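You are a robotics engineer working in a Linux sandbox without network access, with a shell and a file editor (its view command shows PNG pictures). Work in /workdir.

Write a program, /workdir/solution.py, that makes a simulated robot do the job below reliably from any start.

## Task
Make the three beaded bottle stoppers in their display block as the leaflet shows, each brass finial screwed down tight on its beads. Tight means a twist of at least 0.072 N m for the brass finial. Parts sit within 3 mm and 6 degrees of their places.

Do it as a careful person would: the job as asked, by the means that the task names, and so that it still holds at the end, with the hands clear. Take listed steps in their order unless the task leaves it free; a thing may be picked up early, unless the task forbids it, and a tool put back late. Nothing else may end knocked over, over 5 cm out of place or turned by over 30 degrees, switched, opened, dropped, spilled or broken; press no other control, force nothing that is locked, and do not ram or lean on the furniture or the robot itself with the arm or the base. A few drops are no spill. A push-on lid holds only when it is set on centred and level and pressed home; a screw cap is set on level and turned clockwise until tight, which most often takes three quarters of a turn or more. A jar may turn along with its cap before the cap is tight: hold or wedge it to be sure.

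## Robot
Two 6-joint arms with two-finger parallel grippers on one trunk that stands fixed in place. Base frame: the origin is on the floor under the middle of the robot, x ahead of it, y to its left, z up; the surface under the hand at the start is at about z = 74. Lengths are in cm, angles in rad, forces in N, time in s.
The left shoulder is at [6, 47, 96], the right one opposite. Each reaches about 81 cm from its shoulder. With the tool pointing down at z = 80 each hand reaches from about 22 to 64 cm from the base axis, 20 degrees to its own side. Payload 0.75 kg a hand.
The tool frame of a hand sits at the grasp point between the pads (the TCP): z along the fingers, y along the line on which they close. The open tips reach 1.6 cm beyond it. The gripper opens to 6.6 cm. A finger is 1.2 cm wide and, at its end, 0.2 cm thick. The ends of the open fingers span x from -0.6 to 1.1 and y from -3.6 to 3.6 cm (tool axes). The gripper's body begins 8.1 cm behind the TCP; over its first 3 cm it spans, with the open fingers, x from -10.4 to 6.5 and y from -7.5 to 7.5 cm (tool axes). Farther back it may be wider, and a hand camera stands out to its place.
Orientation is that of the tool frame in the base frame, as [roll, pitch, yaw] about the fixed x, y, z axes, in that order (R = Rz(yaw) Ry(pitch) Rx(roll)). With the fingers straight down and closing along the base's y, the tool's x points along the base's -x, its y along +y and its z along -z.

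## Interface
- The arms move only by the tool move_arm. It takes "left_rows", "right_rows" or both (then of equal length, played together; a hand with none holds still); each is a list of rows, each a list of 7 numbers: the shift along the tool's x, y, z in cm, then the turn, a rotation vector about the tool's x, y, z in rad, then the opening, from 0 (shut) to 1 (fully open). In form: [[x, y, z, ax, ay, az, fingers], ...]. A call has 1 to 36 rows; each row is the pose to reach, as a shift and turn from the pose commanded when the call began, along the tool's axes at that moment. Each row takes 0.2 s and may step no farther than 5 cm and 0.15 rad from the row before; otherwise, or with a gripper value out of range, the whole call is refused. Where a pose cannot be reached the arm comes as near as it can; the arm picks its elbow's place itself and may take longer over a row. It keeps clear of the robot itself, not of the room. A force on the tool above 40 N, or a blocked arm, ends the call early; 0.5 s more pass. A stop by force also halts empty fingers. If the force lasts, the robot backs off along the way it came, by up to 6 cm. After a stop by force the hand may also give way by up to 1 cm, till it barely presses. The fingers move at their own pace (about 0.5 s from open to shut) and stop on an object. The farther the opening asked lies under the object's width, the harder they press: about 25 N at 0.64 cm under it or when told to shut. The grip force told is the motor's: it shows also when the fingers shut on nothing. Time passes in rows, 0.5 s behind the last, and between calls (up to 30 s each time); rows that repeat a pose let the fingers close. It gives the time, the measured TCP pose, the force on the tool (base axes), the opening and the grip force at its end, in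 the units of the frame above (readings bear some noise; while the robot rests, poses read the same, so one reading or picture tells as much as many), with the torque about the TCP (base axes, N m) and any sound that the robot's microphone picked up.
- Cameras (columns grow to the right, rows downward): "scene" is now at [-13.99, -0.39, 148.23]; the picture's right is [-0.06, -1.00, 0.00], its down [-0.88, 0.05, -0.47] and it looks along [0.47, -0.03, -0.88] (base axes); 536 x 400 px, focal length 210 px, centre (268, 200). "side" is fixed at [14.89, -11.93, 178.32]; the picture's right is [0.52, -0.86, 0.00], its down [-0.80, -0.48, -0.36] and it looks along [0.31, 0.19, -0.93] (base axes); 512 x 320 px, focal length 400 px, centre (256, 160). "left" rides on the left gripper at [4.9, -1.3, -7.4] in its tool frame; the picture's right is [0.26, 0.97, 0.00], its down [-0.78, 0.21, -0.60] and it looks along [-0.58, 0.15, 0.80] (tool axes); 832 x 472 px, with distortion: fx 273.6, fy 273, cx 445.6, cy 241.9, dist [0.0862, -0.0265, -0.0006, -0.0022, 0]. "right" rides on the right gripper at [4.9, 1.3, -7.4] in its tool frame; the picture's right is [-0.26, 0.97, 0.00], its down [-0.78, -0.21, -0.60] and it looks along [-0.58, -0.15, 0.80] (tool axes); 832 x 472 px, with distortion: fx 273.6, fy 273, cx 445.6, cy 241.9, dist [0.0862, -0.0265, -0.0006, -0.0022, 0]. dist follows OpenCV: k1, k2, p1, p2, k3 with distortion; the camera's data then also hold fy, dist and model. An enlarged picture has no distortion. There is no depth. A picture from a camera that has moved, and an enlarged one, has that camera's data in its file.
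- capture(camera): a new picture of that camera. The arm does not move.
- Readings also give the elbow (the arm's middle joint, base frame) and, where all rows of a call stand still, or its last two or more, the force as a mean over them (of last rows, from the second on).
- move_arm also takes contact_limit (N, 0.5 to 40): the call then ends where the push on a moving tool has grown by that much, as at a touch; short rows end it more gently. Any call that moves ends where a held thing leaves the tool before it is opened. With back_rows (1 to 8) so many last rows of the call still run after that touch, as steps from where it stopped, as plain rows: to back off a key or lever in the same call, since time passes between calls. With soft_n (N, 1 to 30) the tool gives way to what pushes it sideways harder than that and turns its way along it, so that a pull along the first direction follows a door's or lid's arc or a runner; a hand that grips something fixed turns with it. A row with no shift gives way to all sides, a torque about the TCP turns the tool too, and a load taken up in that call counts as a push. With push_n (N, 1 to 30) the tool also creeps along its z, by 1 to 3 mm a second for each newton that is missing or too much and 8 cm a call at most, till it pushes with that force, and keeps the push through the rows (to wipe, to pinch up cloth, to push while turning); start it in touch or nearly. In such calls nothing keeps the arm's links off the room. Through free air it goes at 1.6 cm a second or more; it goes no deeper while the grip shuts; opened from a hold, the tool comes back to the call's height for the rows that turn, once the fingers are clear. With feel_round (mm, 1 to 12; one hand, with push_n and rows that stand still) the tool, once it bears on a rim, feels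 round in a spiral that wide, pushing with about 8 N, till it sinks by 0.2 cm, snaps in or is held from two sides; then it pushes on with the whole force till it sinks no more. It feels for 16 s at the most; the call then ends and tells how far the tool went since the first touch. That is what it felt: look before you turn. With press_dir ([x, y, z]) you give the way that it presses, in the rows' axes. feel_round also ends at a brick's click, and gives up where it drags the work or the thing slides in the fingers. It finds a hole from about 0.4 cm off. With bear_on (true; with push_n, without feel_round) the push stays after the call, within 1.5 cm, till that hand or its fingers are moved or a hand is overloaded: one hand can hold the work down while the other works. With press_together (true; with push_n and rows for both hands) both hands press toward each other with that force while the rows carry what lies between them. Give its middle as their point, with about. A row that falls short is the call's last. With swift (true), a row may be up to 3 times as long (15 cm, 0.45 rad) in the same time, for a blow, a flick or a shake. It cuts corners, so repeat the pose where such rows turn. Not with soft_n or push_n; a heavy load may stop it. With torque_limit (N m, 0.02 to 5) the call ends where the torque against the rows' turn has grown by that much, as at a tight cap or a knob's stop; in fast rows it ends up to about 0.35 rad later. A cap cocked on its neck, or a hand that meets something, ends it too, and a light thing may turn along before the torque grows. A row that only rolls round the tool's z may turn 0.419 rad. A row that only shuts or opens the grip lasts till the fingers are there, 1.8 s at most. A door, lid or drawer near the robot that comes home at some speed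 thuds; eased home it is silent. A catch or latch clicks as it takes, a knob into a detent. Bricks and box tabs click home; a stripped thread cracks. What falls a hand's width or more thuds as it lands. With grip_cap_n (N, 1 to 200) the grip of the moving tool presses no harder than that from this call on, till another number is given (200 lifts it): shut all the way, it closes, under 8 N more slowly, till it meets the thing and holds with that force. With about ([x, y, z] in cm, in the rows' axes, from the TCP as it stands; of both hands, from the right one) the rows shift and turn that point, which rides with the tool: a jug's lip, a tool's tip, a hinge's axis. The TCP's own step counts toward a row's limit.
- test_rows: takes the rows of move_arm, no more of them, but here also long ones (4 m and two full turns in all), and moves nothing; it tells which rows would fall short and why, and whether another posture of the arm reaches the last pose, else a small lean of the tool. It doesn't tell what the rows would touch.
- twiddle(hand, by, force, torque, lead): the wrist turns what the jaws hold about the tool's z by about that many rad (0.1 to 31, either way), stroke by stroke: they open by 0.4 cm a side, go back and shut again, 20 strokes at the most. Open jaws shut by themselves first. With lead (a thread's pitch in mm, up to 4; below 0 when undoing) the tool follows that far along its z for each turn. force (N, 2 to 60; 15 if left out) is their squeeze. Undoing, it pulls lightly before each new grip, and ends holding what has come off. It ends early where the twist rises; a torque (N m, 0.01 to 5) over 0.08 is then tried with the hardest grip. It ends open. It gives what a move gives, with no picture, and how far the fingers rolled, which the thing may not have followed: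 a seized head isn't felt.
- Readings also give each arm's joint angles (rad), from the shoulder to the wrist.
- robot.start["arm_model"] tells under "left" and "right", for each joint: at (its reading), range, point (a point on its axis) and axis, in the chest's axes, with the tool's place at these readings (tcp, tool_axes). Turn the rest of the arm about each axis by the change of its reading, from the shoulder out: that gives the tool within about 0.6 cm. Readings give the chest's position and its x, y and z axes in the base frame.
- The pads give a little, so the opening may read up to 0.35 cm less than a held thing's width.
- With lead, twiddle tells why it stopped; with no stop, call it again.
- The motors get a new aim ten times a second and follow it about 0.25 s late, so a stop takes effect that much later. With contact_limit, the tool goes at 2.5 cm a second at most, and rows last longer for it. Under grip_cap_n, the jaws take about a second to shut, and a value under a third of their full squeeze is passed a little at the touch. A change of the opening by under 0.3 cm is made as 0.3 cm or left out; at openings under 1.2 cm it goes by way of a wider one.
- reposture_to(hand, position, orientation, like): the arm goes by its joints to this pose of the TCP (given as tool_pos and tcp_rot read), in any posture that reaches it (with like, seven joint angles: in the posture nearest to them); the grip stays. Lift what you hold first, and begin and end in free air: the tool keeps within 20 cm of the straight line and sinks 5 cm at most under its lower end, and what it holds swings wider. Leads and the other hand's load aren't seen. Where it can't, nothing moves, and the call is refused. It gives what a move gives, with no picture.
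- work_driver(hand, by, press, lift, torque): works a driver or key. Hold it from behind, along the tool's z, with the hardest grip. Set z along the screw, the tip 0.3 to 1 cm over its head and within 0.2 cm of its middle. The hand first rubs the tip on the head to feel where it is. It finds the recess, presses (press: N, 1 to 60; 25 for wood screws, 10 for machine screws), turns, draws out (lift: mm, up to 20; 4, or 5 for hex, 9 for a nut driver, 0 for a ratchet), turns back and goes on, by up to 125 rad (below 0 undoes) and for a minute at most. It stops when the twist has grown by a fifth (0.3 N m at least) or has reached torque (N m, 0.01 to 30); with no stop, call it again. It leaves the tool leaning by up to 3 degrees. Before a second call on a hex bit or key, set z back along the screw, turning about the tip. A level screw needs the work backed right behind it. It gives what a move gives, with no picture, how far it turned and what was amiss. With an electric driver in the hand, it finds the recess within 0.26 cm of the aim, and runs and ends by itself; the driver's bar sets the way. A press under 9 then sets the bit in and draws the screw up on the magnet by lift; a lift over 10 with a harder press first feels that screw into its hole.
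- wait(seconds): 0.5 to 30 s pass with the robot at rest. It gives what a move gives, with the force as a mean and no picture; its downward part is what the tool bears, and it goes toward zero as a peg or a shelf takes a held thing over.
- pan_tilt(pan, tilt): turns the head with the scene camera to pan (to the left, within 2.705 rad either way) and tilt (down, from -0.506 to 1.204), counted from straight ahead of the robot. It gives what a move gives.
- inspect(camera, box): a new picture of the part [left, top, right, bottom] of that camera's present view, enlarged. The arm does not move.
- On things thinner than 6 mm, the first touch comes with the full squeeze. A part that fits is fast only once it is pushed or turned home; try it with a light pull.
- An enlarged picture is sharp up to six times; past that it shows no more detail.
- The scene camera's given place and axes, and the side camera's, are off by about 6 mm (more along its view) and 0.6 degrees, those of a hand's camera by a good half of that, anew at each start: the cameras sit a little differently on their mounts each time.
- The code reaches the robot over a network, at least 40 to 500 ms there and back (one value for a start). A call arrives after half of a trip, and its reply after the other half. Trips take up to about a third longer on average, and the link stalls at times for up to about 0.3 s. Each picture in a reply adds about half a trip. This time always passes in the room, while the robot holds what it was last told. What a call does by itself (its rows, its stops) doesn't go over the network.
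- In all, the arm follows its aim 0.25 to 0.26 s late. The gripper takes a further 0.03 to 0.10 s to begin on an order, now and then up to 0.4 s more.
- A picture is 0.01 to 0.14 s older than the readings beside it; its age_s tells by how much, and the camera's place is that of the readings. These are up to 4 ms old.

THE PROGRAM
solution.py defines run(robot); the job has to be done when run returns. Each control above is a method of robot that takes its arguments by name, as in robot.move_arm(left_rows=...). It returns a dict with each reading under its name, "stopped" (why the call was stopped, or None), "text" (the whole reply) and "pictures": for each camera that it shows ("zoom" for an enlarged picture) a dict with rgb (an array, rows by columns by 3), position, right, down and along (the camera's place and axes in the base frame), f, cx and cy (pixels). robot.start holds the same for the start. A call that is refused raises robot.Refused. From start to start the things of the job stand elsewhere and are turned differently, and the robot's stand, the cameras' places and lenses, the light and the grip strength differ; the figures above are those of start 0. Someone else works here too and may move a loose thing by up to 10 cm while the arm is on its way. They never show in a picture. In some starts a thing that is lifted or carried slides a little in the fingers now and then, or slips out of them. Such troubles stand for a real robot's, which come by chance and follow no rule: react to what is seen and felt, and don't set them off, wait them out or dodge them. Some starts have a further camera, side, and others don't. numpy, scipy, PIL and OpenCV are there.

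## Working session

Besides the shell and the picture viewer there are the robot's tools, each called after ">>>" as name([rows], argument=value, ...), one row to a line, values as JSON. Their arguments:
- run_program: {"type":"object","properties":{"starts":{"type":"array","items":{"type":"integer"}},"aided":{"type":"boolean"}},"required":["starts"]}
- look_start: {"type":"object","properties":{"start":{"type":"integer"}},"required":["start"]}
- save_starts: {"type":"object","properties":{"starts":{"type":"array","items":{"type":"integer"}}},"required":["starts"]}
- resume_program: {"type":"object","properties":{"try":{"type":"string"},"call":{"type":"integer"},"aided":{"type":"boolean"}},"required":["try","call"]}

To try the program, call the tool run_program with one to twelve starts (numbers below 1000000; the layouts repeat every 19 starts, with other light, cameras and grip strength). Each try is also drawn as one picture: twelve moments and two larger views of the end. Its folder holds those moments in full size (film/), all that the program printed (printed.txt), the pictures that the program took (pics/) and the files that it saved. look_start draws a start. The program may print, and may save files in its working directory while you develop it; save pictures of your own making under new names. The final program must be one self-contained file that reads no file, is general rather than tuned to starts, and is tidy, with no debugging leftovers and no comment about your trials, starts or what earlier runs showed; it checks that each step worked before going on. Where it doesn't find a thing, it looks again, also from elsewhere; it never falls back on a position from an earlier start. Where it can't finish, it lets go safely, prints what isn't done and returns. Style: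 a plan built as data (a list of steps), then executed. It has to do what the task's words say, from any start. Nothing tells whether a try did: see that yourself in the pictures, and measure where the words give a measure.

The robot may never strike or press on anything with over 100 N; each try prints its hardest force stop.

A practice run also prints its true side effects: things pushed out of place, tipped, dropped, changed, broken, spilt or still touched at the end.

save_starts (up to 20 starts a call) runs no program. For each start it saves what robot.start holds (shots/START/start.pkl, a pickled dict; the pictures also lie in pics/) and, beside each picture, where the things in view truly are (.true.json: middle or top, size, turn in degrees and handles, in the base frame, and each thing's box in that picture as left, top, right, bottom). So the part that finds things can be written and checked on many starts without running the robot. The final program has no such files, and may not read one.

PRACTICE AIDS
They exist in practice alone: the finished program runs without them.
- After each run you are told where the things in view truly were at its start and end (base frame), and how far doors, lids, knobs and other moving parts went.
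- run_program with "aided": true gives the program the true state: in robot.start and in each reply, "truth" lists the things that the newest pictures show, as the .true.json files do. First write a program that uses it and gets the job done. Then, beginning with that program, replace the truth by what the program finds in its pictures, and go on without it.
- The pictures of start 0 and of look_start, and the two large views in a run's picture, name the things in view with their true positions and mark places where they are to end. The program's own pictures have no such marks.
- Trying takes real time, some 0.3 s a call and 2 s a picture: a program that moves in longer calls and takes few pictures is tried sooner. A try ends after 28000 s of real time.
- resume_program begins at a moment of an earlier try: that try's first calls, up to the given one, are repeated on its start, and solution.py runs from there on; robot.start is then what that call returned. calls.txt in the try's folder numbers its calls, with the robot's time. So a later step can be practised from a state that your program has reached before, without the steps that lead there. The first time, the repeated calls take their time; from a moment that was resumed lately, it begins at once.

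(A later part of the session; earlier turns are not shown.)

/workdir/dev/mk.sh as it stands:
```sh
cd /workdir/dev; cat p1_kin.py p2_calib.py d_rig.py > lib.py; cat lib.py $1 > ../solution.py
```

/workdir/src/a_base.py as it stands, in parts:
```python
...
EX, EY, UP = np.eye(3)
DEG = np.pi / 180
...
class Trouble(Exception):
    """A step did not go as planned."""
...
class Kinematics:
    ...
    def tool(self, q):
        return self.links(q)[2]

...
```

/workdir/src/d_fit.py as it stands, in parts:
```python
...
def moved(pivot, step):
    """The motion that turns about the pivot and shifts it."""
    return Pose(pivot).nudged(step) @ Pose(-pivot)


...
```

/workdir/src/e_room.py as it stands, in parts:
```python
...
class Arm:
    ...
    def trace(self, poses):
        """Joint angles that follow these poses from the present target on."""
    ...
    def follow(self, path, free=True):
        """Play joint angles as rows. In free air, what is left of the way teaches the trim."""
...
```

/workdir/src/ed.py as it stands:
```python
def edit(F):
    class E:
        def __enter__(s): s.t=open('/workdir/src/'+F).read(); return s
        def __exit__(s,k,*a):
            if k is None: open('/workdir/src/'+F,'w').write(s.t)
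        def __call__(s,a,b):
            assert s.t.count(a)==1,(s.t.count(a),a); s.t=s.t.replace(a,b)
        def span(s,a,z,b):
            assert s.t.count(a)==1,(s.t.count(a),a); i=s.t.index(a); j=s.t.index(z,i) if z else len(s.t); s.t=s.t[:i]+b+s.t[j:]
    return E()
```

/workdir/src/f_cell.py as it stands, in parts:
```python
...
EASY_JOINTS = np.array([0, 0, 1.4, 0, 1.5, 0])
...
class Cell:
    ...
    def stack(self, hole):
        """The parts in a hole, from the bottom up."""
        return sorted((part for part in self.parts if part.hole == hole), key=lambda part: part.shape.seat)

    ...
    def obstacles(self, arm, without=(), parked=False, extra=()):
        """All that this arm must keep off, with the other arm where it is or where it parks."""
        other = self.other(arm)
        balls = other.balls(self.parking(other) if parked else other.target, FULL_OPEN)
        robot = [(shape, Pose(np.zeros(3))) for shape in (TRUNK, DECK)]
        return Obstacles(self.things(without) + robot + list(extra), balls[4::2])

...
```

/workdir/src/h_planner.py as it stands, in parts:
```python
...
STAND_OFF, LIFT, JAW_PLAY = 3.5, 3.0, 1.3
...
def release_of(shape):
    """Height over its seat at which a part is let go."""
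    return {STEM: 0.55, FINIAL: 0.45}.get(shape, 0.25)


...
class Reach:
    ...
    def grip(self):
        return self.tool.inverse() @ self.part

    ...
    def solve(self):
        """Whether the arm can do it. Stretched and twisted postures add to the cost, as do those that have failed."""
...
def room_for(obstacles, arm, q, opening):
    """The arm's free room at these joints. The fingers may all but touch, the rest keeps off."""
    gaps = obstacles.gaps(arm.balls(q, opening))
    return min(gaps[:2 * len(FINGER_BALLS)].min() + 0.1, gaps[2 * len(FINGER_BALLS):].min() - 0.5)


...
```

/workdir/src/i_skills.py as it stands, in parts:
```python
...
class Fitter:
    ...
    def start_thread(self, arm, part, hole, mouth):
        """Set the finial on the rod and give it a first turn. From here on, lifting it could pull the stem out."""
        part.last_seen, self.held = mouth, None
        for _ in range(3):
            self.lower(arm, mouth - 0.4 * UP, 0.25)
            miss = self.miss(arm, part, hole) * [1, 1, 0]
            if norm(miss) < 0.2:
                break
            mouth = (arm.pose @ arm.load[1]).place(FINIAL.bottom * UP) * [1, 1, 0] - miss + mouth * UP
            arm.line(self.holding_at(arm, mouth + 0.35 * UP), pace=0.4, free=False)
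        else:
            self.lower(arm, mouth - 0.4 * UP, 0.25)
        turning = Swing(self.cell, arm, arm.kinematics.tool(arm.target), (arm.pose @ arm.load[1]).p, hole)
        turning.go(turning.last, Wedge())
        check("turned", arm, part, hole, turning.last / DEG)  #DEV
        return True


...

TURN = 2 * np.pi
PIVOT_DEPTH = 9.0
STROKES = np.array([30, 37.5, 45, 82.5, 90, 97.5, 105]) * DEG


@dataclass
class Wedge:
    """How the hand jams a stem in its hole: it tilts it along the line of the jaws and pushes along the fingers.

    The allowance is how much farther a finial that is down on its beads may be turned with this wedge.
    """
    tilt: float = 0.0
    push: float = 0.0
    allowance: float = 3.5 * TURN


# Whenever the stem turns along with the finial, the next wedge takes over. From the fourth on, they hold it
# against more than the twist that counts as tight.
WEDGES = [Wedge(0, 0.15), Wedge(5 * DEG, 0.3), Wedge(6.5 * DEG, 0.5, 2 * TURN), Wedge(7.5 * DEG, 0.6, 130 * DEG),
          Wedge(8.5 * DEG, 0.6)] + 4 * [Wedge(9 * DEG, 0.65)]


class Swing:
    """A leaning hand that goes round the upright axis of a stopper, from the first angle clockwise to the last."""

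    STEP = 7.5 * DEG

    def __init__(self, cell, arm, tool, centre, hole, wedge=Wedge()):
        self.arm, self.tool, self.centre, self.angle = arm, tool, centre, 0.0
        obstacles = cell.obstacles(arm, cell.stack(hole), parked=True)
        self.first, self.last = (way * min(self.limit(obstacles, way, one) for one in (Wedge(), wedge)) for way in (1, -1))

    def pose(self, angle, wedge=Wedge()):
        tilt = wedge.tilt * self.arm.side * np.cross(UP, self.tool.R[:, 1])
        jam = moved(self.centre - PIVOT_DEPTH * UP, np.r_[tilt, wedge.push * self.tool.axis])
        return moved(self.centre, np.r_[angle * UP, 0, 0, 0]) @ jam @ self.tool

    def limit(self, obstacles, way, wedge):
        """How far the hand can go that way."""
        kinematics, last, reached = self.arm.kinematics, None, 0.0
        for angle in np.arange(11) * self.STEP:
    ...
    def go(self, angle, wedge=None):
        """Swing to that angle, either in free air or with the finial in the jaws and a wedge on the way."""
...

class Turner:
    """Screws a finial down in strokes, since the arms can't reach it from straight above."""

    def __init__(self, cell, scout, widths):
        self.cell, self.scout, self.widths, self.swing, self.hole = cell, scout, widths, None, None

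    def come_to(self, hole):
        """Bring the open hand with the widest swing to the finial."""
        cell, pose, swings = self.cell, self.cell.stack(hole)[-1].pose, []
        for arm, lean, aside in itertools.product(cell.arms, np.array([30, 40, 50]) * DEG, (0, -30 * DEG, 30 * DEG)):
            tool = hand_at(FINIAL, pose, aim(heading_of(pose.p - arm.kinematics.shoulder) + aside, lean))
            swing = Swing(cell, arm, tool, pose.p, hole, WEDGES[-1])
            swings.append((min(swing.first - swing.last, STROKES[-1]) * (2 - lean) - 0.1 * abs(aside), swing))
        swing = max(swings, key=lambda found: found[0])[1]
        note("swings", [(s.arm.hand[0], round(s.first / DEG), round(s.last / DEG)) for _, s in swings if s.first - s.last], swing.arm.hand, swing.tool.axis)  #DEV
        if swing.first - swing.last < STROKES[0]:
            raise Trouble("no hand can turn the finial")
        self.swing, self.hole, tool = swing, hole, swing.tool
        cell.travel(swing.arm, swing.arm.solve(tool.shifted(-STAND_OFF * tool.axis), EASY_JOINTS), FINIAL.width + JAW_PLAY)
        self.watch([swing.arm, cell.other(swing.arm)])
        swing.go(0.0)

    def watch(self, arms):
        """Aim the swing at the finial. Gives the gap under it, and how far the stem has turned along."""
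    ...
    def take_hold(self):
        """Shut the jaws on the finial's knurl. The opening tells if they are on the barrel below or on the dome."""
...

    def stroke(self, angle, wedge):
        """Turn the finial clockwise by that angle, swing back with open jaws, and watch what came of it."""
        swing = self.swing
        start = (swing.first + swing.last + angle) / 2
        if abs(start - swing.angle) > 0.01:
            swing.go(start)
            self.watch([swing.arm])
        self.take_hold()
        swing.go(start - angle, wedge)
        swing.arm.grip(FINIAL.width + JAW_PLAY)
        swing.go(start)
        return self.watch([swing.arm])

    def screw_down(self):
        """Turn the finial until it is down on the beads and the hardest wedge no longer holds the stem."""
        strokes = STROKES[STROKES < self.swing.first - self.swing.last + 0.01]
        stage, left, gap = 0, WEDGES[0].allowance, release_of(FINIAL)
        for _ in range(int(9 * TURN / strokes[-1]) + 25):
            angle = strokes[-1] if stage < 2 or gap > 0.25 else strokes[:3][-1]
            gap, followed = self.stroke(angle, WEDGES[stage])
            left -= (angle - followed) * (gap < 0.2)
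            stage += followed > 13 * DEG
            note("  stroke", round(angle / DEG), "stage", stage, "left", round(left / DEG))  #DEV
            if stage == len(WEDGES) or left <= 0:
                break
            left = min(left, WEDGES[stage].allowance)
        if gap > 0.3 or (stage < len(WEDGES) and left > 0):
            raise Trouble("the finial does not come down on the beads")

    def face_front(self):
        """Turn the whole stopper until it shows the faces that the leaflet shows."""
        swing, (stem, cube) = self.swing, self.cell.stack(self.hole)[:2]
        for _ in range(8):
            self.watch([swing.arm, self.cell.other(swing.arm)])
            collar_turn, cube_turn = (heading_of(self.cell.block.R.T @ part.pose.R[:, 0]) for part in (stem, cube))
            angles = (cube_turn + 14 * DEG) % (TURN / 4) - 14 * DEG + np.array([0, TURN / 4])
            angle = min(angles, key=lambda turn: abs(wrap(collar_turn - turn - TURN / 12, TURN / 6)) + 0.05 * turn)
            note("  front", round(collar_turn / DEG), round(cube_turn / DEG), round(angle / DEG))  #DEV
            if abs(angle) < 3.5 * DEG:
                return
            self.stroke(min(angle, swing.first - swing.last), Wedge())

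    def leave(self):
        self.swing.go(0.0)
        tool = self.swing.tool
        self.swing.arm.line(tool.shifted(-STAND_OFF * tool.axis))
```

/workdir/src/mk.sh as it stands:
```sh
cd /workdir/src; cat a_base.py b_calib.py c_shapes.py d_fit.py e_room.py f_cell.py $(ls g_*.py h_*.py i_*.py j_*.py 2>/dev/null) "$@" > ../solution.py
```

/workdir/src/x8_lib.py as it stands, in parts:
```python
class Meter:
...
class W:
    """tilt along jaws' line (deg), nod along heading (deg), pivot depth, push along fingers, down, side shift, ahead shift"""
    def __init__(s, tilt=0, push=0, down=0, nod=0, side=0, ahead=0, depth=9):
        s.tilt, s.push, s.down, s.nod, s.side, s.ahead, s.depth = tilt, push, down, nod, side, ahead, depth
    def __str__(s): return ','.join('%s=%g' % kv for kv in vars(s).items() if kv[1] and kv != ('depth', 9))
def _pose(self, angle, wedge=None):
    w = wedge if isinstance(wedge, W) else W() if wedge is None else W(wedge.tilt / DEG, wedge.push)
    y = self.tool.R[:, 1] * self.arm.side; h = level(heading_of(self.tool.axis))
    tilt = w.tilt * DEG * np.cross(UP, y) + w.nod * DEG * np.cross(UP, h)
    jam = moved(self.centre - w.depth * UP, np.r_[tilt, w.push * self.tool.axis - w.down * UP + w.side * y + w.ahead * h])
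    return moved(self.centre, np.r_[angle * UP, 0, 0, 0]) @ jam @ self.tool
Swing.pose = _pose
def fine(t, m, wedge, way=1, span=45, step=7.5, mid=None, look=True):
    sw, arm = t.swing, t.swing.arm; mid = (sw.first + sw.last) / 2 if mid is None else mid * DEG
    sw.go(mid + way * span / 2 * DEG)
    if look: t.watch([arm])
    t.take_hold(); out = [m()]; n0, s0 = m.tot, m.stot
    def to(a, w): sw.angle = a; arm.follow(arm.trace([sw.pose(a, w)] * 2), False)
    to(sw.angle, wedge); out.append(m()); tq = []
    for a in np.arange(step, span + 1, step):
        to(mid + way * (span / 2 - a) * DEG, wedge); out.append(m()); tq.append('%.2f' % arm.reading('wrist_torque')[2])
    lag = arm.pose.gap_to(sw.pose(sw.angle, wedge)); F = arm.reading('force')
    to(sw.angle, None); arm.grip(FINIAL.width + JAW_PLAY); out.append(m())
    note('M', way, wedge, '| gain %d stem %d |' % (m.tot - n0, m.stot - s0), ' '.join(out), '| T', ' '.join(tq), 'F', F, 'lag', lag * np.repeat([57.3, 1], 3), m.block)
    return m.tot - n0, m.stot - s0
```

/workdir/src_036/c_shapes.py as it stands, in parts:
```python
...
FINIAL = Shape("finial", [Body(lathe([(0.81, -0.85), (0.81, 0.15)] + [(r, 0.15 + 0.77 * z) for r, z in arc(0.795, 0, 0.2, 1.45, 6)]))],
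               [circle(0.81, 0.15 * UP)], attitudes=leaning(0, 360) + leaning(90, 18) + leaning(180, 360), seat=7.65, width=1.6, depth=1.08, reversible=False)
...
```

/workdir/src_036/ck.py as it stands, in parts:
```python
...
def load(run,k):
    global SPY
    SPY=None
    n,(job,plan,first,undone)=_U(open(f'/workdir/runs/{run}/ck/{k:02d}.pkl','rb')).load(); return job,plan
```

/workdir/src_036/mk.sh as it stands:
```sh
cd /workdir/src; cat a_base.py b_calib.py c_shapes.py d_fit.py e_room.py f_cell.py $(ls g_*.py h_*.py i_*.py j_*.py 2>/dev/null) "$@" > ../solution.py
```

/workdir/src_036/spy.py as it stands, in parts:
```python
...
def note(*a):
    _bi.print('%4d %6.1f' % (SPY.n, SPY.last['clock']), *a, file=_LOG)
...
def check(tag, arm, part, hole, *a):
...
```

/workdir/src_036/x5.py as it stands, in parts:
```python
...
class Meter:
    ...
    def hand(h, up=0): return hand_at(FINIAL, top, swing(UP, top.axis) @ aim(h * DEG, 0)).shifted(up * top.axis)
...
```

```bash
cd /workdir/src; python3 - <<'EOF'
s=open('x8_lib.py').read()
s=s.replace("ahead=0, depth=9):\n        s.tilt,","ahead=0, depth=9, spin=0):\n        s.spin = spin; s.tilt,")
s=s.replace("""    return moved(self.centre, np.r_[angle * UP, 0, 0, 0]) @ jam @ self.tool""","""    mid = getattr(self, 'mid', 0); a = mid + w.spin * (angle - mid)
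    return moved(self.centre, np.r_[a * UP, 0, 0, 0]) @ jam @ moved(self.centre, np.r_[(angle - a) * UP, 0, 0, 0]) @ self.tool""")
s=s.replace("    sw.go(mid + way * span / 2 * DEG)\n","    sw.mid = mid; sw.go(mid + way * span / 2 * DEG)\n")
s=s.replace("def to(a, w): sw.angle = a; arm.follow(arm.trace([sw.pose(a, w)] * 2), False)","def to(a, w): arm.follow(arm.trace([sw.pose(b, w) for b in np.linspace(sw.angle, a, 3)[1:]]), False); sw.angle = a")
open('x8_lib.py','w').write(s)
EOF
cat > x8.py <<'EOF'
RESUME = '/workdir/runs/038_start58/ck/07.pkl'
def EXPERIMENT(job):
    t = job.turner; t.come_to(1); m = Meter(job, 1, 2186); m()
    def series(w, n):
        for k in range(n):
            fine(t, m, w, 1, step=15, look=k == 0)
            if m.tot > 2330: break
    def undo():
        for k in range(7):
            if m.tot < 2200: break
            fine(t, m, W(7.5, .6), -1, step=15, look=k == 0)
    series(W(-5, .3), 4); series(W(-7.5), 3); series(W(-6.5, .5), 4); undo()
    series(W(0, .9), 4); undo(); series(W(6.5, .5), 4); undo(); series(W(-6.5, .5, spin=-.5), 4); undo(); series(W(-6.5, .5, spin=1), 4)
EOF
sh mk.sh spy.py x8_lib.py x8.py; cd ..; python3 -c "import solution"
```

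```text
(no output)
```

>>> resume_program(try="038_start58", call=358, aided=true)

```text
start 58: the program ran to its end; ended at 1179 s after 330 calls; force stops 0; side effects: none; picture: runs/040_start58/film.png
truly, at the start (base frame, cm): stopper stem middle [52.1, -8.0, 76.5], turned -90.0 degrees; teal cube bead middle [55.6, 47.0, 76.1], turned 34.0 degrees; white round bead middle [43.2, 46.3, 76.1], turned -75.0 degrees; pink barrel bead middle [35.1, 13.1, 76.1], turned -33.0 degrees; stopper stem middle [52.1, -14.2, 76.5], turned -90.0 degrees; purple cube bead middle [51.5, 27.2, 76.1], turned -86.0 degrees; yellow round bead middle [59.0, 10.7, 76.1], turned -2.0 degrees; teal barrel bead middle [48.5, 46.5, 76.1], turned -120.0 degrees; stopper stem middle [52.1, -20.4, 76.5], turned -90.0 degrees; pink cube bead middle [60.4, 30.2, 76.1], turned 26.0 degrees; blue round bead middle [28.6, 53.3, 75.1], turned 125.0 degrees; white barrel bead middle [50.4, 33.8, 76.1], turned 13.0 degrees; brass finial middle [54.1, -25.9, 76.1], turned 45.0 degrees; brass finial middle [41.4, 6.2, 76.1], turned 14.0 degrees; brass finial middle [29.6, 12.0, 76.1], turned 93.0 degrees; beige project board middle [45.5, 11.0, 75.1], turned -90.0 degrees
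truly, at the end (base frame, cm): stopper stem middle [52.2, -8.1, 76.5], turned -90.0 degrees; teal cube bead middle [55.7, 46.9, 76.1], turned 34.0 degrees; white round bead middle [43.3, 46.2, 76.1], turned -76.0 degrees; pink barrel bead middle [35.2, 13.0, 76.1], turned -33.0 degrees; stopper stem middle [52.1, -14.3, 76.5], turned -90.0 degrees; purple cube bead middle [52.4, 10.7, 81.7], turned -164.0 degrees; yellow round bead middle [52.4, 10.7, 83.5], turned -75.0 degrees; teal barrel bead middle [52.4, 10.8, 85.3], turned -105.0 degrees; stopper stem middle [52.4, 10.8, 81.5], turned -70.0 degrees; pink cube bead middle [60.5, 30.1, 76.1], turned 25.0 degrees; blue round bead middle [28.6, 53.3, 75.1], turned 125.0 degrees; white barrel bead middle [50.5, 33.7, 76.1], turned 13.0 degrees; brass finial middle [54.2, -26.0, 76.1], turned 45.0 degrees; brass finial middle [52.4, 10.8, 87.0], turned -84.0 degrees; brass finial middle [29.7, 12.0, 76.1], turned 93.0 degrees; display block middle [52.4, 10.7, 77.3], turned -90.0 degrees
```

```bash
cd /workdir/runs; grep " M " 040_start58/log.txt | cut -c14- | sed 's/ lag.*//' | cut -c1-250
```

```text
 1 tilt=-5,push=0.3 | gain 30 stem 15 | 2186/0/1.46/t0,0 2185/0/1.43/t4,4 2197/2/1.43/t4,4 2212/3/1.46/t3,3 2216/14/1.46/t4,4 2216/15/2.94/t0,0 | T 0.06 0.01 0.07 F [-4.5, 3.5, 2.2]
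 1 tilt=-5,push=0.3 | gain 0 stem 45 | 2216/15/1.43/t0,0 2216/15/1.43/t4,3 2216/28/1.46/t3,3 2216/43/1.46/t3,3 2216/58/1.46/t3,3 2216/60/2.94/t0,0 | T 0.08 0.00 0.09 F [-3.6, 4.3, 2.7]
 1 tilt=-5,push=0.3 | gain 0 stem 44 | 2216/60/1.43/t0,0 2216/59/1.43/t4,4 2216/73/1.43/t3,3 2216/87/1.46/t3,3 2216/103/1.46/t3,3 2216/104/2.94/t0,0 | T 0.02 0.07 0.03 F [-3.7, 3.4, 2.4]
 1 tilt=-5,push=0.3 | gain 0 stem 46 | 2216/103/1.43/t0,0 2216/103/1.43/t4,4 2217/116/1.46/t3,3 2216/132/1.46/t3,3 2216/147/1.46/t3,3 2216/149/2.94/t0,0 | T 0.08 0.04 0.06 F [-3.3, 2.2, 4.2]
 1 tilt=-7.5 | gain 0 stem 45 | 2216/149/1.43/t0,0 2215/149/1.46/t5,5 2216/162/1.46/t4,4 2216/177/1.46/t4,4 2216/193/1.46/t4,4 2216/194/2.94/t0,0 | T 0.04 0.05 0.04 F [-3.5, 3.2, 1.6]
 1 tilt=-7.5 | gain 0 stem 45 | 2216/194/1.43/t0,0 2216/194/1.46/t5,5 2216/207/1.46/t4,4 2216/222/1.46/t4,4 2216/238/1.46/t4,4 2216/239/2.94/t0,0 | T 0.09 0.08 -0.01 F [-4.0, 4.1, 1.4]
 1 tilt=-7.5 | gain 0 stem 45 | 2216/239/1.43/t0,0 2216/239/1.46/t5,5 2216/252/1.46/t4,4 2216/267/1.46/t4,4 2216/283/1.46/t4,4 2216/284/2.94/t0,0 | T 0.08 0.07 0.00 F [-1.7, 3.3, 0.6]
 1 tilt=-6.5,push=0.5 | gain 0 stem 45 | 2216/284/1.43/t1,1 2216/283/1.43/t4,4 2216/296/1.46/t3,3 2216/311/1.46/t3,3 2216/327/1.49/t3,3 2216/329/2.94/t0,0 | T 0.10 0.09 0.03 F [-4.1, 4.5, 4.1]
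 1 tilt=-6.5,push=0.5 | gain 0 stem 45 | 2216/329/1.43/t0,0 2216/329/1.43/t4,4 2216/341/1.46/t3,3 2217/356/1.46/t3,3 2216/372/1.49/t3,3 2216/374/2.94/t0,0 | T 0.08 0.06 0.00 F [-3.3, 4.5, 4.1]
 1 tilt=-6.5,push=0.5 | gain 0 stem 45 | 2216/374/1.43/t0,0 2216/373/1.43/t4,4 2217/386/1.46/t3,3 2216/402/1.46/t3,3 2216/418/1.46/t3,3 2216/419/2.94/t0,0 | T 0.08 0.09 0.04 F [-4.1, 4.3, 4.1]
 1 tilt=-6.5,push=0.5 | gain 1 stem 45 | 2216/419/1.43/t1,1 2216/418/1.43/t4,4 2216/432/1.46/t3,3 2216/447/1.46/t3,3 2216/462/1.46/t3,3 2217/464/2.94/t0,0 | T 0.07 0.10 0.02 F [-4.0, 5.4, 5.5]
 -1 tilt=7.5,push=0.6 | gain -46 stem -1 | 2216/465/1.43/t0,0 2216/466/1.46/t4,4 2202/465/1.46/t5,5 2188/464/1.46/t5,5 2172/464/1.46/t4,4 2170/464/2.94/t0,0 | T -0.03 -0.05 -0.04 F [-7.7, 4.6, 5.8]
 1 push=0.9 | gain 10 stem 33 | 2170/464/1.43/t1,1 2170/464/1.43/t2,2 2175/473/1.43/t4,4 2176/487/1.43/t4,4 2180/494/1.46/t4,4 2180/497/2.94/t0,0 | T 0.08 0.07 0.13 F [-5.3, 3.5, 6.2]
 1 push=0.9 | gain 2 stem 30 | 2180/497/1.43/t1,1 2180/497/1.43/t3,3 2181/507/1.46/t4,4 2182/515/1.49/t4,4 2182/525/1.49/t4,4 2182/527/2.88/t0,0 | T 0.03 0.13 0.11 F [-5.9, 4.1, 6.4]
 1 push=0.9 | gain 0 stem 31 | 2182/527/1.49/t0,0 2182/528/1.49/t3,3 2182/542/1.49/t4,4 2182/548/1.49/t4,4 2182/559/1.49/t4,4 2182/558/2.88/t0,0 | T 0.05 0.03 0.10 F [-2.7, 1.5, 5.6]
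 1 push=0.9 | gain 1 stem 27 | 2182/558/1.49/t0,0 2182/558/1.49/t3,3 2182/561/1.43/t4,4 2182/570/1.43/t4,4 2182/584/1.46/t4,4 2183/585/2.94/t0,0 | T 0.04 0.06 0.10 F [-5.5, 4.4, 6.1]
 1 tilt=6.5,push=0.5 | gain 40 stem 5 | 2183/585/1.43/t0,0 2183/586/1.46/t4,4 2196/588/1.46/t3,4 2211/588/1.46/t4,4 2223/591/1.46/t4,4 2223/590/2.94/t0,0 | T -0.01 0.02 0.06 F [-9.0, 4.4, 5.5]
 1 tilt=6.5,push=0.5 | gain 28 stem 16 | 2223/590/1.43/t0,0 2223/591/1.46/t3,3 2223/605/1.46/t4,4 2237/606/1.46/t4,4 2251/607/1.46/t3,4 2251/606/2.94/t0,0 | T 0.03 0.08 0.05 F [-6.7, 2.7, 4.1]
 1 tilt=6.5,push=0.5 | gain 42 stem 4 | 2251/605/1.43/t1,1 2251/607/1.46/t4,4 2265/608/1.46/t4,4 2279/609/1.46/t4,4 2293/610/1.46/t3,4 2293/609/2.94/t0,0 | T 0.00 0.08 0.04 F [-6.3, 2.9, 4.4]
 1 tilt=6.5,push=0.5 | gain 0 stem 42 | 2293/609/1.43/t0,0 2293/610/1.46/t4,4 2294/623/1.46/t4,4 2293/636/1.46/t4,4 2294/650/1.46/t4,4 2293/651/2.85/t0,0 | T 0.03 0.05 0.16 F [-7.1, 3.7, 5.6]
 -1 tilt=7.5,push=0.6 | gain -35 stem -6 | 2293/651/1.46/t0,0 2293/652/1.46/t5,5 2284/648/1.46/t4,4 2272/646/1.46/t5,5 2259/645/1.46/t4,4 2258/645/2.94/t0,0 | T -0.08 -0.07 -0.05 F [-7.9, 4.5, 5.9]
 -1 tilt=7.5,push=0.6 | gain -32 stem -10 | 2257/645/1.43/t1,1 2257/647/1.46/t4,4 2256/637/1.46/t3,4 2242/636/1.49/t4,4 2226/636/1.49/t4,4 2225/635/2.94/t0,0 | T -0.09 -0.06 -0.04 F [-8.3, 3.1, 6.2]
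 -1 tilt=7.5,push=0.6 | gain -27 stem -16 | 2225/635/1.43/t1,1 2226/636/1.46/t4,4 2225/623/1.46/t4,4 2214/621/1.49/t4,4 2198/621/1.49/t4,4 2198/619/2.94/t0,0 | T -0.11 -0.07 -0.03 F [-9.2, 5.1, 8.0]
 1 spin=-0.5,tilt=-6.5,push=0.5 | gain 0 stem 42 | 2198/619/1.43/t0,0 2197/618/1.43/t3,3 2197/631/1.46/t3,3 2197/646/1.46/t4,4 2197/658/1.49/t3,3 2198/661/2.94/t0,0 | T 0.06 0.07 0.10 F [-4.9, 4.8, 5.3]
 1 spin=-0.5,tilt=-6.5,push=0.5 | gain 38 stem 8 | 2198/661/1.43/t0,0 2197/660/1.43/t3,3 2208/664/1.46/t3,3 2221/667/1.46/t4,4 2236/668/1.46/t4,4 2236/669/2.94/t0,0 | T 0.10 -0.03 0.04 F [-7.4, 6.7, 5.7]
 1 spin=-0.5,tilt=-6.5,push=0.5 | gain 7 stem 35 | 2236/669/1.43/t0,0 2236/668/1.43/t4,4 2236/681/1.46/t3,3 2235/695/1.46/t4,4 2243/702/1.49/t4,4 2243/704/2.85/t0,0 | T 0.08 0.13 0.01 F [-4.5, 6.5, 4.2]
 1 spin=-0.5,tilt=-6.5,push=0.5 | gain 27 stem 21 | 2243/704/1.43/t0,0 2243/703/1.46/t3,3 2243/718/1.46/t3,3 2255/722/1.46/t3,3 2270/723/1.46/t3,3 2270/725/2.94/t0,0 | T 0.11 0.00 0.06 F [-7.0, 5.9, 4.8]
 -1 tilt=7.5,push=0.6 | gain 0 stem -41 | 2270/725/1.43/t0,0 2270/726/1.43/t3,3 2270/712/1.46/t3,4 2271/703/1.49/t3,3 2270/688/1.49/t3,3 2270/684/2.85/t0,0 | T -0.04 -0.07 -0.11 F [-4.8, 2.4, 3.9]
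 -1 tilt=7.5,push=0.6 | gain 0 stem -43 | 2270/684/1.43/t0,0 2270/684/1.46/t4,4 2270/670/1.46/t4,4 2270/662/1.52/t3,3 2270/645/1.49/t4,4 2270/641/2.85/t0,0 | T -0.05 -0.09 -0.09 F [-5.3, 3.0, 4.6]
 -1 tilt=7.5,push=0.6 | gain -1 stem -44 | 2270/641/1.46/t1,1 2270/642/1.46/t4,4 2270/628/1.49/t4,4 2269/618/1.52/t3,3 2270/601/1.52/t4,4 2269/597/2.85/t0,0 | T -0.09 -0.15 -0.06 F [-6.8, 3.5, 4.7]
 -1 tilt=7.5,push=0.6 | gain -21 stem -24 | 2269/597/1.46/t0,0 2269/598/1.46/t4,4 2268/586/1.49/t3,3 2257/581/1.49/t4,4 2248/575/1.49/t4,4 2248/573/2.85/t0,0 | T -0.03 0.01 -0.07 F [-7.8, 4.0, 7.0]
 -1 tilt=7.5,push=0.6 | gain -1 stem -46 | 2248/573/1.46/t0,0 2247/574/1.46/t4,4 2247/560/1.49/t4,4 2247/547/1.49/t4,4 2247/531/1.49/t4,4 2247/527/2.94/t0,0 | T -0.07 -0.06 -0.07 F [-6.4, 2.9, 5.9]
 -1 tilt=7.5,push=0.6 | gain 0 stem -44 | 2247/527/1.43/t0,0 2247/528/1.46/t4,4 2247/515/1.46/t4,4 2247/501/1.49/t4,4 2246/486/1.49/t4,4 2247/483/2.85/t0,0 | T -0.09 -0.09 -0.10 F [-5.8, 3.2, 4.5]
 -1 tilt=7.5,push=0.6 | gain -1 stem -44 | 2247/483/1.46/t1,1 2247/484/1.46/t4,4 2246/472/1.49/t4,4 2246/458/1.49/t4,4 2246/442/1.49/t4,4 2246/439/2.85/t0,0 | T -0.10 -0.04 -0.10 F [-7.1, 3.8, 4.9]
 1 spin=1,tilt=-6.5,push=0.5 | gain 1 stem 41 | 2246/439/1.46/t0,0 2247/438/1.46/t3,3 2246/449/1.46/t4,4 2246/465/1.46/t3,3 2247/478/1.46/t3,3 2247/480/2.94/t0,0 | T 0.11 0.04 0.05 F [-3.9, 3.9, 3.3]
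 1 spin=1,tilt=-6.5,push=0.5 | gain 0 stem 45 | 2246/480/1.43/t0,0 2246/480/1.46/t3,4 2246/493/1.46/t3,3 2246/509/1.46/t3,4 2246/523/1.46/t3,3 2246/525/2.94/t0,0 | T 0.10 0.04 0.07 F [-3.8, 3.8, 4.2]
 1 spin=1,tilt=-6.5,push=0.5 | gain 1 stem 44 | 2246/525/1.43/t1,1 2247/524/1.46/t3,3 2246/538/1.46/t3,3 2247/553/1.46/t3,3 2247/567/1.46/t3,3 2247/569/2.94/t0,0 | T 0.13 0.00 0.09 F [-2.9, 3.8, 4.9]
 1 spin=1,tilt=-6.5,push=0.5 | gain 1 stem 45 | 2246/569/1.43/t0,0 2247/568/1.46/t3,3 2246/582/1.46/t3,3 2246/598/1.46/t4,4 2246/612/1.46/t4,4 2247/614/2.94/t0,0 | T 0.13 0.01 0.06 F [-2.7, 3.5, 3.3]
```

```bash
cd /workdir/src; cp -r /workdir/src /workdir/src_040; cat > /tmp/e1.py <<'EOF'
exec(open('/workdir/src/ed.py').read())
with edit('i_skills.py') as e:
    e.span('TURN = 2 * np.pi\n', 'class Turner:', '''TURN = 2 * np.pi
PIVOT_DEPTH = 9.0
FACET = 45 * DEG
STROKES = np.array([30, 37.5, 45, 82.5, 90, 97.5, 105]) * DEG
TIGHTENING = 70 * DEG


@dataclass(frozen=True)
class Wedge:
    """How the hand jams a stem in its hole: it tilts it along the line of the jaws and pushes along the fingers.

    A hard wedge keeps its direction while the hand swings, a light one goes round with the hand.
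    """
    tilt: float = 0.0
    push: float = 0.0
    hard: bool = False


# Whenever the stem turns along with the finial, the next wedge takes over.
WEDGES = [Wedge(0, 0.15), Wedge(5 * DEG, 0.3)] + [
    Wedge(tilt * DEG, 0.55, True) for tilt in (6, -7, 7.5, -8, 8.5, -9, 9.5, -10, 10, -10, 10, -10, 10)]


class Swing:
    """A leaning hand that goes round the upright axis of a stopper."""

    STEP = 7.5 * DEG

    def __init__(self, cell, arm, tool, centre, hole):
        self.arm, self.tool, self.centre, self.angle = arm, tool, centre, 0.0
        self.obstacles, self.spans = cell.obstacles(arm, cell.stack(hole), parked=True), {}

    def pose(self, angle, wedge=Wedge(), bearing=None):
        """The tool at that angle, with the wedge directed as it would be at the bearing."""
        bearing = angle if bearing is None else bearing
        tilt = wedge.tilt * self.arm.side * np.cross(UP, self.tool.R[:, 1])
        jam = moved(self.centre - PIVOT_DEPTH * UP, np.r_[tilt, wedge.push * self.tool.axis])
        after, before = (moved(self.centre, np.r_[turn * UP, 0, 0, 0]) for turn in (bearing, angle - bearing))
        return after @ jam @ before @ self.tool

    def limit(self, way, wedge):
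        """How far the hand can go that way."""
        kinematics, last, reached = self.arm.kinematics, None, 0.0
        for angle in np.arange(11) * self.STEP:
            pose = self.pose(way * angle, wedge)
            q = kinematics.solve(pose, EASY_JOINTS if last is None else last)
            if (q is None or kinematics.spare(pose) < 0.8 or (last is not None and abs(q - last).max() > 0.5)
                    or room_for(self.obstacles, self.arm, q, FINIAL.width + JAW_PLAY) < 0.5):
                break
            last, reached = q, angle
        return reached

    def span(self, wedge=Wedge()):
        """The first and, clockwise from there, the last angle that the hand reaches with and without the wedge."""
        if wedge not in self.spans:
            self.spans[wedge] = np.array([self.limit(1, wedge), self.limit(-1, wedge)])
        return np.minimum(self.spans[wedge], abs(self.span()) if wedge != Wedge() else np.inf) * [1, -1]

    def longest(self, wedge):
        """The longest stroke with that wedge. Strokes by whole facets of the knurl keep the jaws on its flats."""
        return max(STROKES[STROKES < np.ptp(self.span(wedge)) + 0.01], default=0.0)

    def go(self, angle, wedge=None):
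        """Swing to that angle, either in free air or with the finial in the jaws and a wedge on the way."""
        angles = np.linspace(self.angle, angle, int(abs(angle - self.angle) / self.STEP + 0.99) + 1)
        if wedge is None:
            poses = [self.pose(on) for on in angles[len(angles) > 1:]]
        else:
            bearing = angles.mean() if wedge.hard else None
            poses = [self.pose(on, wedge, bearing) for on in np.r_[self.angle, angles, angle]] + [self.pose(angle)]
        self.angle = angle
        self.arm.follow(self.arm.trace(poses), wedge is None)


''')
    e('''        turning.go(turning.last, Wedge())
        check("turned", arm, part, hole, turning.last / DEG)  #DEV''','''        turning.go(turning.span()[1], Wedge())
        check("turned", arm, part, hole, turning.angle / DEG)  #DEV''')
    e.span('            swing = Swing(cell, arm, tool, pose.p, hole, WEDGES[-1])', '        self.swing, self.hole, tool = swing', '''            swing = Swing(cell, arm, tool, pose.p, hole)
            strokes = [swing.longest(wedge) for wedge in (WEDGES[1], WEDGES[6], WEDGES[7])]
            merit = strokes[0] * (2 - lean) + np.minimum(strokes[1:], FACET).sum() - 0.1 * abs(aside)
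            swings += [(merit, swing)] * bool(strokes[0] and strokes[1])
        if not swings:
            raise Trouble("no hand can turn the finial")
        swing = max(swings, key=lambda found: found[0])[1]
        note("swings", [(s.arm.hand[0], [round(s.longest(WEDGES[k]) / DEG) for k in (1, 6, 7)]) for _, s in swings], swing.arm.hand, swing.tool.axis)  #DEV
''')
    e.span('    def stroke(self, angle, wedge):', '    def face_front(self):', '''    def stroke(self, angle, wedge):
        """Turn the finial clockwise by that angle, swing back with open jaws, and watch what came of it.

        Gives the gap under the finial, how far the stem has turned along, and how far the jaws may have slipped.
        A slip shows in their opening, as the knurl is not round.
        """
        swing, arm = self.swing, self.swing.arm
        start = (swing.span(wedge).sum() + angle) / 2
        if abs(start - swing.angle) > 0.01:
            swing.go(start)
            self.watch([arm])
        self.take_hold()
        openings = [arm.opening]
        for share in (0.5, 1) if wedge.hard else (1,):
            swing.go(start - share * angle, wedge)
            openings.append(arm.opening)
            check("half", arm, self.cell.stack(self.hole)[-1], self.hole, arm.opening)  #DEV
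        arm.grip(FINIAL.width + JAW_PLAY)
        swing.go(start)
        return *self.watch([arm]), wedge.hard * np.mean(abs(np.diff(openings)) > 0.04) * angle

    def screw_down(self):
        """Turn the finial down onto the beads, where it stalls against a hard wedge, and on until it is tight."""
        wedges = [wedge for wedge in WEDGES if self.swing.longest(wedge)]
        gap, tightened, spare = release_of(FINIAL), None, 3.5 * TURN
        for _ in range(int(9 * TURN / self.swing.longest(WEDGES[1])) + 45):
            wedge = wedges[0]
            angle = min(self.swing.longest(wedge), FACET if wedge.hard and gap < 0.25 else np.inf)
            gap, followed, slipped = self.stroke(angle, wedge)
            gain = max(angle - followed - slipped - 3 * DEG, 0)
            stalled = followed > 13 * DEG or slipped > 0.9 * angle
            spare -= gain * (gap < 0.2)
            if tightened is not None:
                tightened += gain
            elif stalled and wedge.hard:
                tightened = 0
            if stalled and not (wedge.hard and gain > 12 * DEG):
                wedges.pop(0)
            note("  stroke", round(angle / DEG), "stage", len(WEDGES) - len(wedges), "tilt", round(wedge.tilt / DEG, 1), "followed", round(followed / DEG), "slipped", round(slipped / DEG), "tightened", round((tightened or 0) / DEG))  #DEV
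            if not wedges or spare < 0 or (stalled and (tightened or 0) > TIGHTENING):
                if gap < 0.3:
                    return
                break
        raise Trouble("the finial does not come down on the beads")

''')
    e('self.stroke(min(angle, swing.first - swing.last), Wedge())', 'self.stroke(min(angle, np.ptp(swing.span())), Wedge())')
EOF
python3 /tmp/e1.py; grep -n "first\b\|\.last\b" i_skills.py h_planner.py j_plan.py | head
cat > x9.py <<'EOF'
RESUME = '/workdir/runs/038_start58/ck/07.pkl'
def EXPERIMENT(job):
    t = job.turner; t.come_to(1); t.screw_down(); t.face_front(); t.leave()
EOF
sh mk.sh spy.py x9.py; cd ..; python3 -c "import solution"
```

```text
i_skills.py:115:        Gives how far that base lies from its known place in the first picture, and the part's score and pose.
i_skills.py:341:        """Set the finial on the rod and give it a first turn. From here on, lifting it could pull the stem out."""
i_skills.py:413:        """The first and, clockwise from there, the last angle that the hand reaches with and without the wedge."""
h_planner.py:77:    stood up first if that can be done, since only then is its bore sure.
j_plan.py:23:    """The middle stopper comes first, as the outer ones would stand in its way."""
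```

>>> resume_program(try="038_start58", call=358, aided=true)

```text
start 58: the program ran to its end; ended at 876 s after 95 calls; force stops 0; side effects: none; picture: runs/041_start58/film.png
truly, at the start (base frame, cm): stopper stem middle [52.1, -8.0, 76.5], turned -90.0 degrees; teal cube bead middle [55.6, 47.0, 76.1], turned 34.0 degrees; white round bead middle [43.2, 46.3, 76.1], turned -75.0 degrees; pink barrel bead middle [35.1, 13.1, 76.1], turned -33.0 degrees; stopper stem middle [52.1, -14.2, 76.5], turned -90.0 degrees; purple cube bead middle [51.5, 27.2, 76.1], turned -86.0 degrees; yellow round bead middle [59.0, 10.7, 76.1], turned -2.0 degrees; teal barrel bead middle [48.5, 46.5, 76.1], turned -120.0 degrees; stopper stem middle [52.1, -20.4, 76.5], turned -90.0 degrees; pink cube bead middle [60.4, 30.2, 76.1], turned 26.0 degrees; blue round bead middle [28.6, 53.3, 75.1], turned 125.0 degrees; white barrel bead middle [50.4, 33.8, 76.1], turned 13.0 degrees; brass finial middle [54.1, -25.9, 76.1], turned 45.0 degrees; brass finial middle [41.4, 6.2, 76.1], turned 14.0 degrees; brass finial middle [29.6, 12.0, 76.1], turned 93.0 degrees; beige project board middle [45.5, 11.0, 75.1], turned -90.0 degrees
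truly, at the end (base frame, cm): stopper stem middle [52.1, -8.0, 76.5], turned -90.0 degrees; teal cube bead middle [55.6, 47.0, 76.1], turned 34.0 degrees; white round bead middle [43.2, 46.3, 76.1], turned -76.0 degrees; pink barrel bead middle [35.1, 13.1, 76.1], turned -33.0 degrees; stopper stem middle [52.1, -14.2, 76.5], turned -90.0 degrees; purple cube bead middle [52.2, 10.9, 81.7], turned -90.0 degrees; yellow round bead middle [52.2, 11.0, 83.5], turned 0.0 degrees; teal barrel bead middle [52.1, 10.9, 85.3], turned -30.0 degrees; stopper stem middle [52.1, 10.9, 81.5], turned 4.0 degrees; pink cube bead middle [60.4, 30.2, 76.1], turned 25.0 degrees; blue round bead middle [28.6, 53.3, 75.1], turned 125.0 degrees; white barrel bead middle [50.4, 33.8, 76.1], turned 13.0 degrees; brass finial middle [54.1, -25.9, 76.1], turned 45.0 degrees; brass finial middle [52.1, 10.9, 87.0], turned 1.0 degrees; brass finial middle [29.6, 12.0, 76.1], turned 93.0 degrees; display block middle [52.2, 10.9, 77.3], turned -90.0 degrees
```

```bash
cd /workdir/runs; grep -E "swings|stroke|half|hold|Trace|Error|front" 041_start58/log.txt | sed -E 's/\| true \[[^]]*\]//; s/stem \[[^]]*\]/stem/' | cut -c12-200 | head -70
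```

```text
 swings [('l', [105, 105, 105]), ('l', [105, 105, 105]), ('l', [105, 105, 105]), ('l', [105, 45, 45]), ('l', [105, 45, 45]), ('l', [105, 45, 45]), ('l', [45, 45, 45]), ('l', [45, 45, 45])] 
    hold 1.49 0.03
    half 1.49   yaw 125.0 tilt 1 stem yaw 77.0 tilt 1
   stroke 105 stage 1 tilt 0.0 followed 106 slipped 0 tightened 0
    hold 1.43 -0.03
    half 1.46   yaw 31.0 tilt 1 stem yaw -16.0 tilt 1
   stroke 105 stage 2 tilt 5.0 followed 93 slipped 0 tightened 0
    hold 1.49 0.03
    half 1.46   yaw 25.0 tilt 2 stem yaw -22.0 tilt 2
    half 1.43   yaw 8.0 tilt 2 stem yaw -39.0 tilt 2
   stroke 45 stage 2 tilt 6.0 followed 23 slipped 0 tightened 0
    hold 1.43 -0.03
    half 1.43   yaw -14.0 tilt 1 stem yaw -60.0 tilt 1
    half 1.46   yaw -35.0 tilt 1 stem yaw -81.0 tilt 1
   stroke 45 stage 3 tilt 6.0 followed 42 slipped 0 tightened 0
    hold 1.46 0.0
    half 1.46   yaw -59.0 tilt 1 stem yaw -105.0 tilt 1
    half 1.46   yaw -83.0 tilt 2 stem yaw -114.0 tilt 2
   stroke 45 stage 4 tilt -7.0 followed 33 slipped 0 tightened 9
    hold 1.43 -0.03
    half 1.43   yaw -100.0 tilt 1 stem yaw -132.0 tilt 1
    half 1.46   yaw -119.0 tilt 1 stem yaw -150.0 tilt 1
   stroke 45 stage 5 tilt 7.5 followed 36 slipped 0 tightened 16
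    hold 1.49 0.03
    half 1.49   yaw -126.0 tilt 1 stem yaw -157.0 tilt 1
    half 1.46   yaw -135.0 tilt 1 stem yaw -166.0 tilt 1
   stroke 45 stage 5 tilt -8.0 followed 17 slipped 0 tightened 41
    hold 1.43 -0.03
    half 1.46   yaw -156.0 tilt 2 stem yaw 174.0 tilt 2
    half 1.46   yaw -177.0 tilt 1 stem yaw 152.0 tilt 1
   stroke 45 stage 6 tilt -8.0 followed 42 slipped 0 tightened 41
    hold 1.46 0.0
    half 1.46   yaw 165.0 tilt 1 stem yaw 148.0 tilt 1
    half 1.43   yaw 144.0 tilt 1 stem yaw 148.0 tilt 1
   stroke 45 stage 6 tilt 8.5 followed 4 slipped 0 tightened 79
    hold 1.43 -0.03
    half 1.46   yaw 125.0 tilt 1 stem yaw 128.0 tilt 1
    half 1.49   yaw 118.0 tilt 2 stem yaw 121.0 tilt 2
   stroke 45 stage 6 tilt 8.5 followed 27 slipped 0 tightened 94
   front 92 -152 118
    hold 1.49 0.03
    half 1.49   yaw 1.0 tilt 1 stem yaw 4.0 tilt 1
   front 34 180 0
```

```bash
cd /workdir/src; cat > t48.py <<'EOF'
import pickle,sys,numpy as np,collections
for run in sys.argv[1:]:
    log=pickle.load(open('/workdir/runs/'+run+'/spy.pkl','rb'))['log']; c=collections.Counter()
    for name,k,r in log:
        for t in r.get('truth') or []:
            if 'block' in t['name']: c[(t['tilt'],t['centre'][2])]+=1; b=t
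    print(run,dict(c))
print(b)
EOF
python3 t48.py 039_start58 040_start58 041_start58 028_start42 026_start42 029_start42; grep " M " ../runs/040_start58/log.txt | sed -E 's/^.* M (.*\| gain [-0-9]+ stem [-0-9]+).* F /\1 F /' | cut -c1-200 | sed -n '1,2p;8,9p;12,24p'
```

```text
039_start58 {(0, 77.3): 282, (1, 77.3): 1, (1, 77.4): 1}
040_start58 {(0, 77.3): 328, (1, 77.3): 3}
041_start58 {(0, 77.3): 96}
028_start42 {(0, 77.3): 65, (1, 77.3): 1}
026_start42 {(0, 77.3): 155}
029_start42 {(0, 77.3): 140, (1, 77.4): 5, (1, 77.3): 1, (2, 77.4): 3, (2, 77.5): 2, (3, 77.5): 6}
{'name': 'display block', 'centre': [51.4, -4.8, 77.3], 'size': [23.2, 8.0, 4.2], 'yaw': -92.0, 'tilt': 0, 'foot_top_z': [75.2, 79.4]}
1 tilt=-5,push=0.3 | gain 30 stem 15 F [-4.5, 3.5, 2.2] lag [ 0.49  0.11 -0.84 -0.2  -0.11 -0.24] [[52.1, 10.9, 77.3]]
1 tilt=-5,push=0.3 | gain 0 stem 45 F [-3.6, 4.3, 2.7] lag [ 0.56  0.31 -0.75 -0.39 -0.15 -0.44] [[52.1, 10.9, 77.3]]
1 tilt=-6.5,push=0.5 | gain 0 stem 45 F [-4.1, 4.5, 4.1] lag [ 0.68  0.28 -1.   -0.58 -0.37 -0.51] [[52.1, 10.9, 77.3]]
1 tilt=-6.5,push=0.5 | gain 0 stem 45 F [-3.3, 4.5, 4.1] lag [ 0.9   0.49 -0.81 -0.53 -0.39 -0.55] [[52.1, 10.9, 77.3]]
-1 tilt=7.5,push=0.6 | gain -46 stem -1 F [-7.7, 4.6, 5.8] lag [-0.15  0.71  0.88  0.28  0.48 -0.53] [[52.1, 10.9, 77.3]]
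1 push=0.9 | gain 10 stem 33 F [-5.3, 3.5, 6.2] lag [ 1.07  0.62 -0.93 -0.21  0.2  -0.87] [[52.1, 10.9, 77.3]]
1 push=0.9 | gain 2 stem 30 F [-5.9, 4.1, 6.4] lag [ 0.84  0.34 -0.65 -0.2   0.2  -0.76] [[52.2, 10.9, 77.3]]
1 push=0.9 | gain 0 stem 31 F [-2.7, 1.5, 5.6] lag [ 1.07  0.63 -0.32 -0.23  0.26 -0.79] [[52.2, 10.9, 77.3]]
1 push=0.9 | gain 1 stem 27 F [-5.5, 4.4, 6.1] lag [ 0.96  0.36 -0.62 -0.21  0.24 -0.84] [[52.2, 10.9, 77.3]]
1 tilt=6.5,push=0.5 | gain 40 stem 5 F [-9.0, 4.4, 5.5] lag [ 0.21  0.35  0.84  0.29  0.43 -0.45] [[52.2, 10.9, 77.3]]
1 tilt=6.5,push=0.5 | gain 28 stem 16 F [-6.7, 2.7, 4.1] lag [ 0.35  0.46  0.85  0.29  0.48 -0.47] [[52.2, 10.9, 77.3]]
1 tilt=6.5,push=0.5 | gain 42 stem 4 F [-6.3, 2.9, 4.4] lag [ 0.32  0.5   0.59  0.32  0.43 -0.45] [[52.2, 10.8, 77.3]]
1 tilt=6.5,push=0.5 | gain 0 stem 42 F [-7.1, 3.7, 5.6] lag [ 0.6   0.13  0.38  0.24  0.44 -0.5 ] [[52.2, 10.8, 77.3]]
-1 tilt=7.5,push=0.6 | gain -35 stem -6 F [-7.9, 4.5, 5.9] lag [-0.21  0.45  1.44  0.32  0.55 -0.54] [[52.3, 10.8, 77.3]]
-1 tilt=7.5,push=0.6 | gain -32 stem -10 F [-8.3, 3.1, 6.2] lag [ 0.14  0.39  1.52  0.36  0.64 -0.59] [[52.3, 10.8, 77.3]]
-1 tilt=7.5,push=0.6 | gain -27 stem -16 F [-9.2, 5.1, 8.0] lag [-0.05  0.61  1.23  0.28  0.63 -0.57] [[52.3, 10.8, 77.3]]
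1 spin=-0.5,tilt=-6.5,push=0.5 | gain 0 stem 42 F [-4.9, 4.8, 5.3] lag [ 0.92  0.25 -1.35 -0.5  -0.41 -0.6 ] [[52.3, 10.8, 77.3]]
```

```bash
cd /workdir/src; python3 - <<'EOF'
s=open('x8_lib.py').read()
s=s.replace("def _pose(self, angle, wedge=None):","def _pose(self, angle, wedge=None, bearing=None):").replace("(sw.first + sw.last) / 2","sw.span().mean()")
open('x8_lib.py','w').write(s)
EOF
cat > x8.py <<'EOF'
RESUME = '/workdir/runs/038_start58/ck/07.pkl'
def EXPERIMENT(job):
    t = job.turner; t.come_to(1); m = Meter(job, 1, 2186); m()
    def both(way, tilt, push, side, **k):
        for s in (1, -1):
            if (m.tot < 2340 if way > 0 else m.tot > 2195): fine(t, m, W(s * tilt, push, side=s * side, **k), way, step=15)
    both(1, 6, .5, .6); both(1, 6, .5, 1.2); both(1, 6, .5, 1.2); both(1, 6, .5, 1.8); both(1, 9, .5, 1.2)
    for _ in range(3): both(-1, 6, .5, 1.5)
    both(1, 4, 0, 1.5, down=.5); both(1, 4, 0, 1.5, down=.5); both(1, 12, .5, 0); both(1, 7, .2, 1.5)
    for _ in range(2): both(-1, 6, .5, 1.5)
    both(1, 6, .5, 1.2); both(1, 6, .5, 1.2)
EOF
sh mk.sh spy.py x8_lib.py x8.py; cd ..; python3 -c "import solution"
```

```text
(no output)
```

>>> resume_program(try="038_start58", call=358, aided=true)

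```text
start 58: the program ran to its end; ended at 1117 s after 290 calls; force stops 0; side effects: none; picture: runs/042_start58/film.png
truly, at the start (base frame, cm): stopper stem middle [52.1, -8.0, 76.5], turned -90.0 degrees; teal cube bead middle [55.6, 47.0, 76.1], turned 34.0 degrees; white round bead middle [43.2, 46.3, 76.1], turned -75.0 degrees; pink barrel bead middle [35.1, 13.1, 76.1], turned -33.0 degrees; stopper stem middle [52.1, -14.2, 76.5], turned -90.0 degrees; purple cube bead middle [51.5, 27.2, 76.1], turned -86.0 degrees; yellow round bead middle [59.0, 10.7, 76.1], turned -2.0 degrees; teal barrel bead middle [48.5, 46.5, 76.1], turned -120.0 degrees; stopper stem middle [52.1, -20.4, 76.5], turned -90.0 degrees; pink cube bead middle [60.4, 30.2, 76.1], turned 26.0 degrees; blue round bead middle [28.6, 53.3, 75.1], turned 125.0 degrees; white barrel bead middle [50.4, 33.8, 76.1], turned 13.0 degrees; brass finial middle [54.1, -25.9, 76.1], turned 45.0 degrees; brass finial middle [41.4, 6.2, 76.1], turned 14.0 degrees; brass finial middle [29.6, 12.0, 76.1], turned 93.0 degrees; beige project board middle [45.5, 11.0, 75.1], turned -90.0 degrees
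truly, at the end (base frame, cm): stopper stem middle [52.2, -8.1, 76.5], turned -90.0 degrees; teal cube bead middle [55.7, 46.9, 76.1], turned 34.0 degrees; white round bead middle [43.3, 46.2, 76.1], turned -76.0 degrees; pink barrel bead middle [35.2, 13.0, 76.1], turned -33.0 degrees; stopper stem middle [52.2, -14.3, 76.5], turned -90.0 degrees; purple cube bead middle [52.4, 10.8, 81.7], turned 89.0 degrees; yellow round bead middle [52.4, 10.8, 83.5], turned 177.0 degrees; teal barrel bead middle [52.4, 10.8, 85.3], turned 147.0 degrees; stopper stem middle [52.4, 10.8, 81.5], turned -178.0 degrees; pink cube bead middle [60.5, 30.1, 76.1], turned 25.0 degrees; blue round bead middle [28.6, 53.3, 75.1], turned 125.0 degrees; white barrel bead middle [50.5, 33.7, 76.1], turned 13.0 degrees; brass finial middle [54.2, -26.0, 76.1], turned 45.0 degrees; brass finial middle [52.4, 10.8, 87.0], turned 100.0 degrees; brass finial middle [29.7, 11.9, 76.1], turned 93.0 degrees; display block middle [52.5, 10.7, 77.3], turned -90.0 degrees
```

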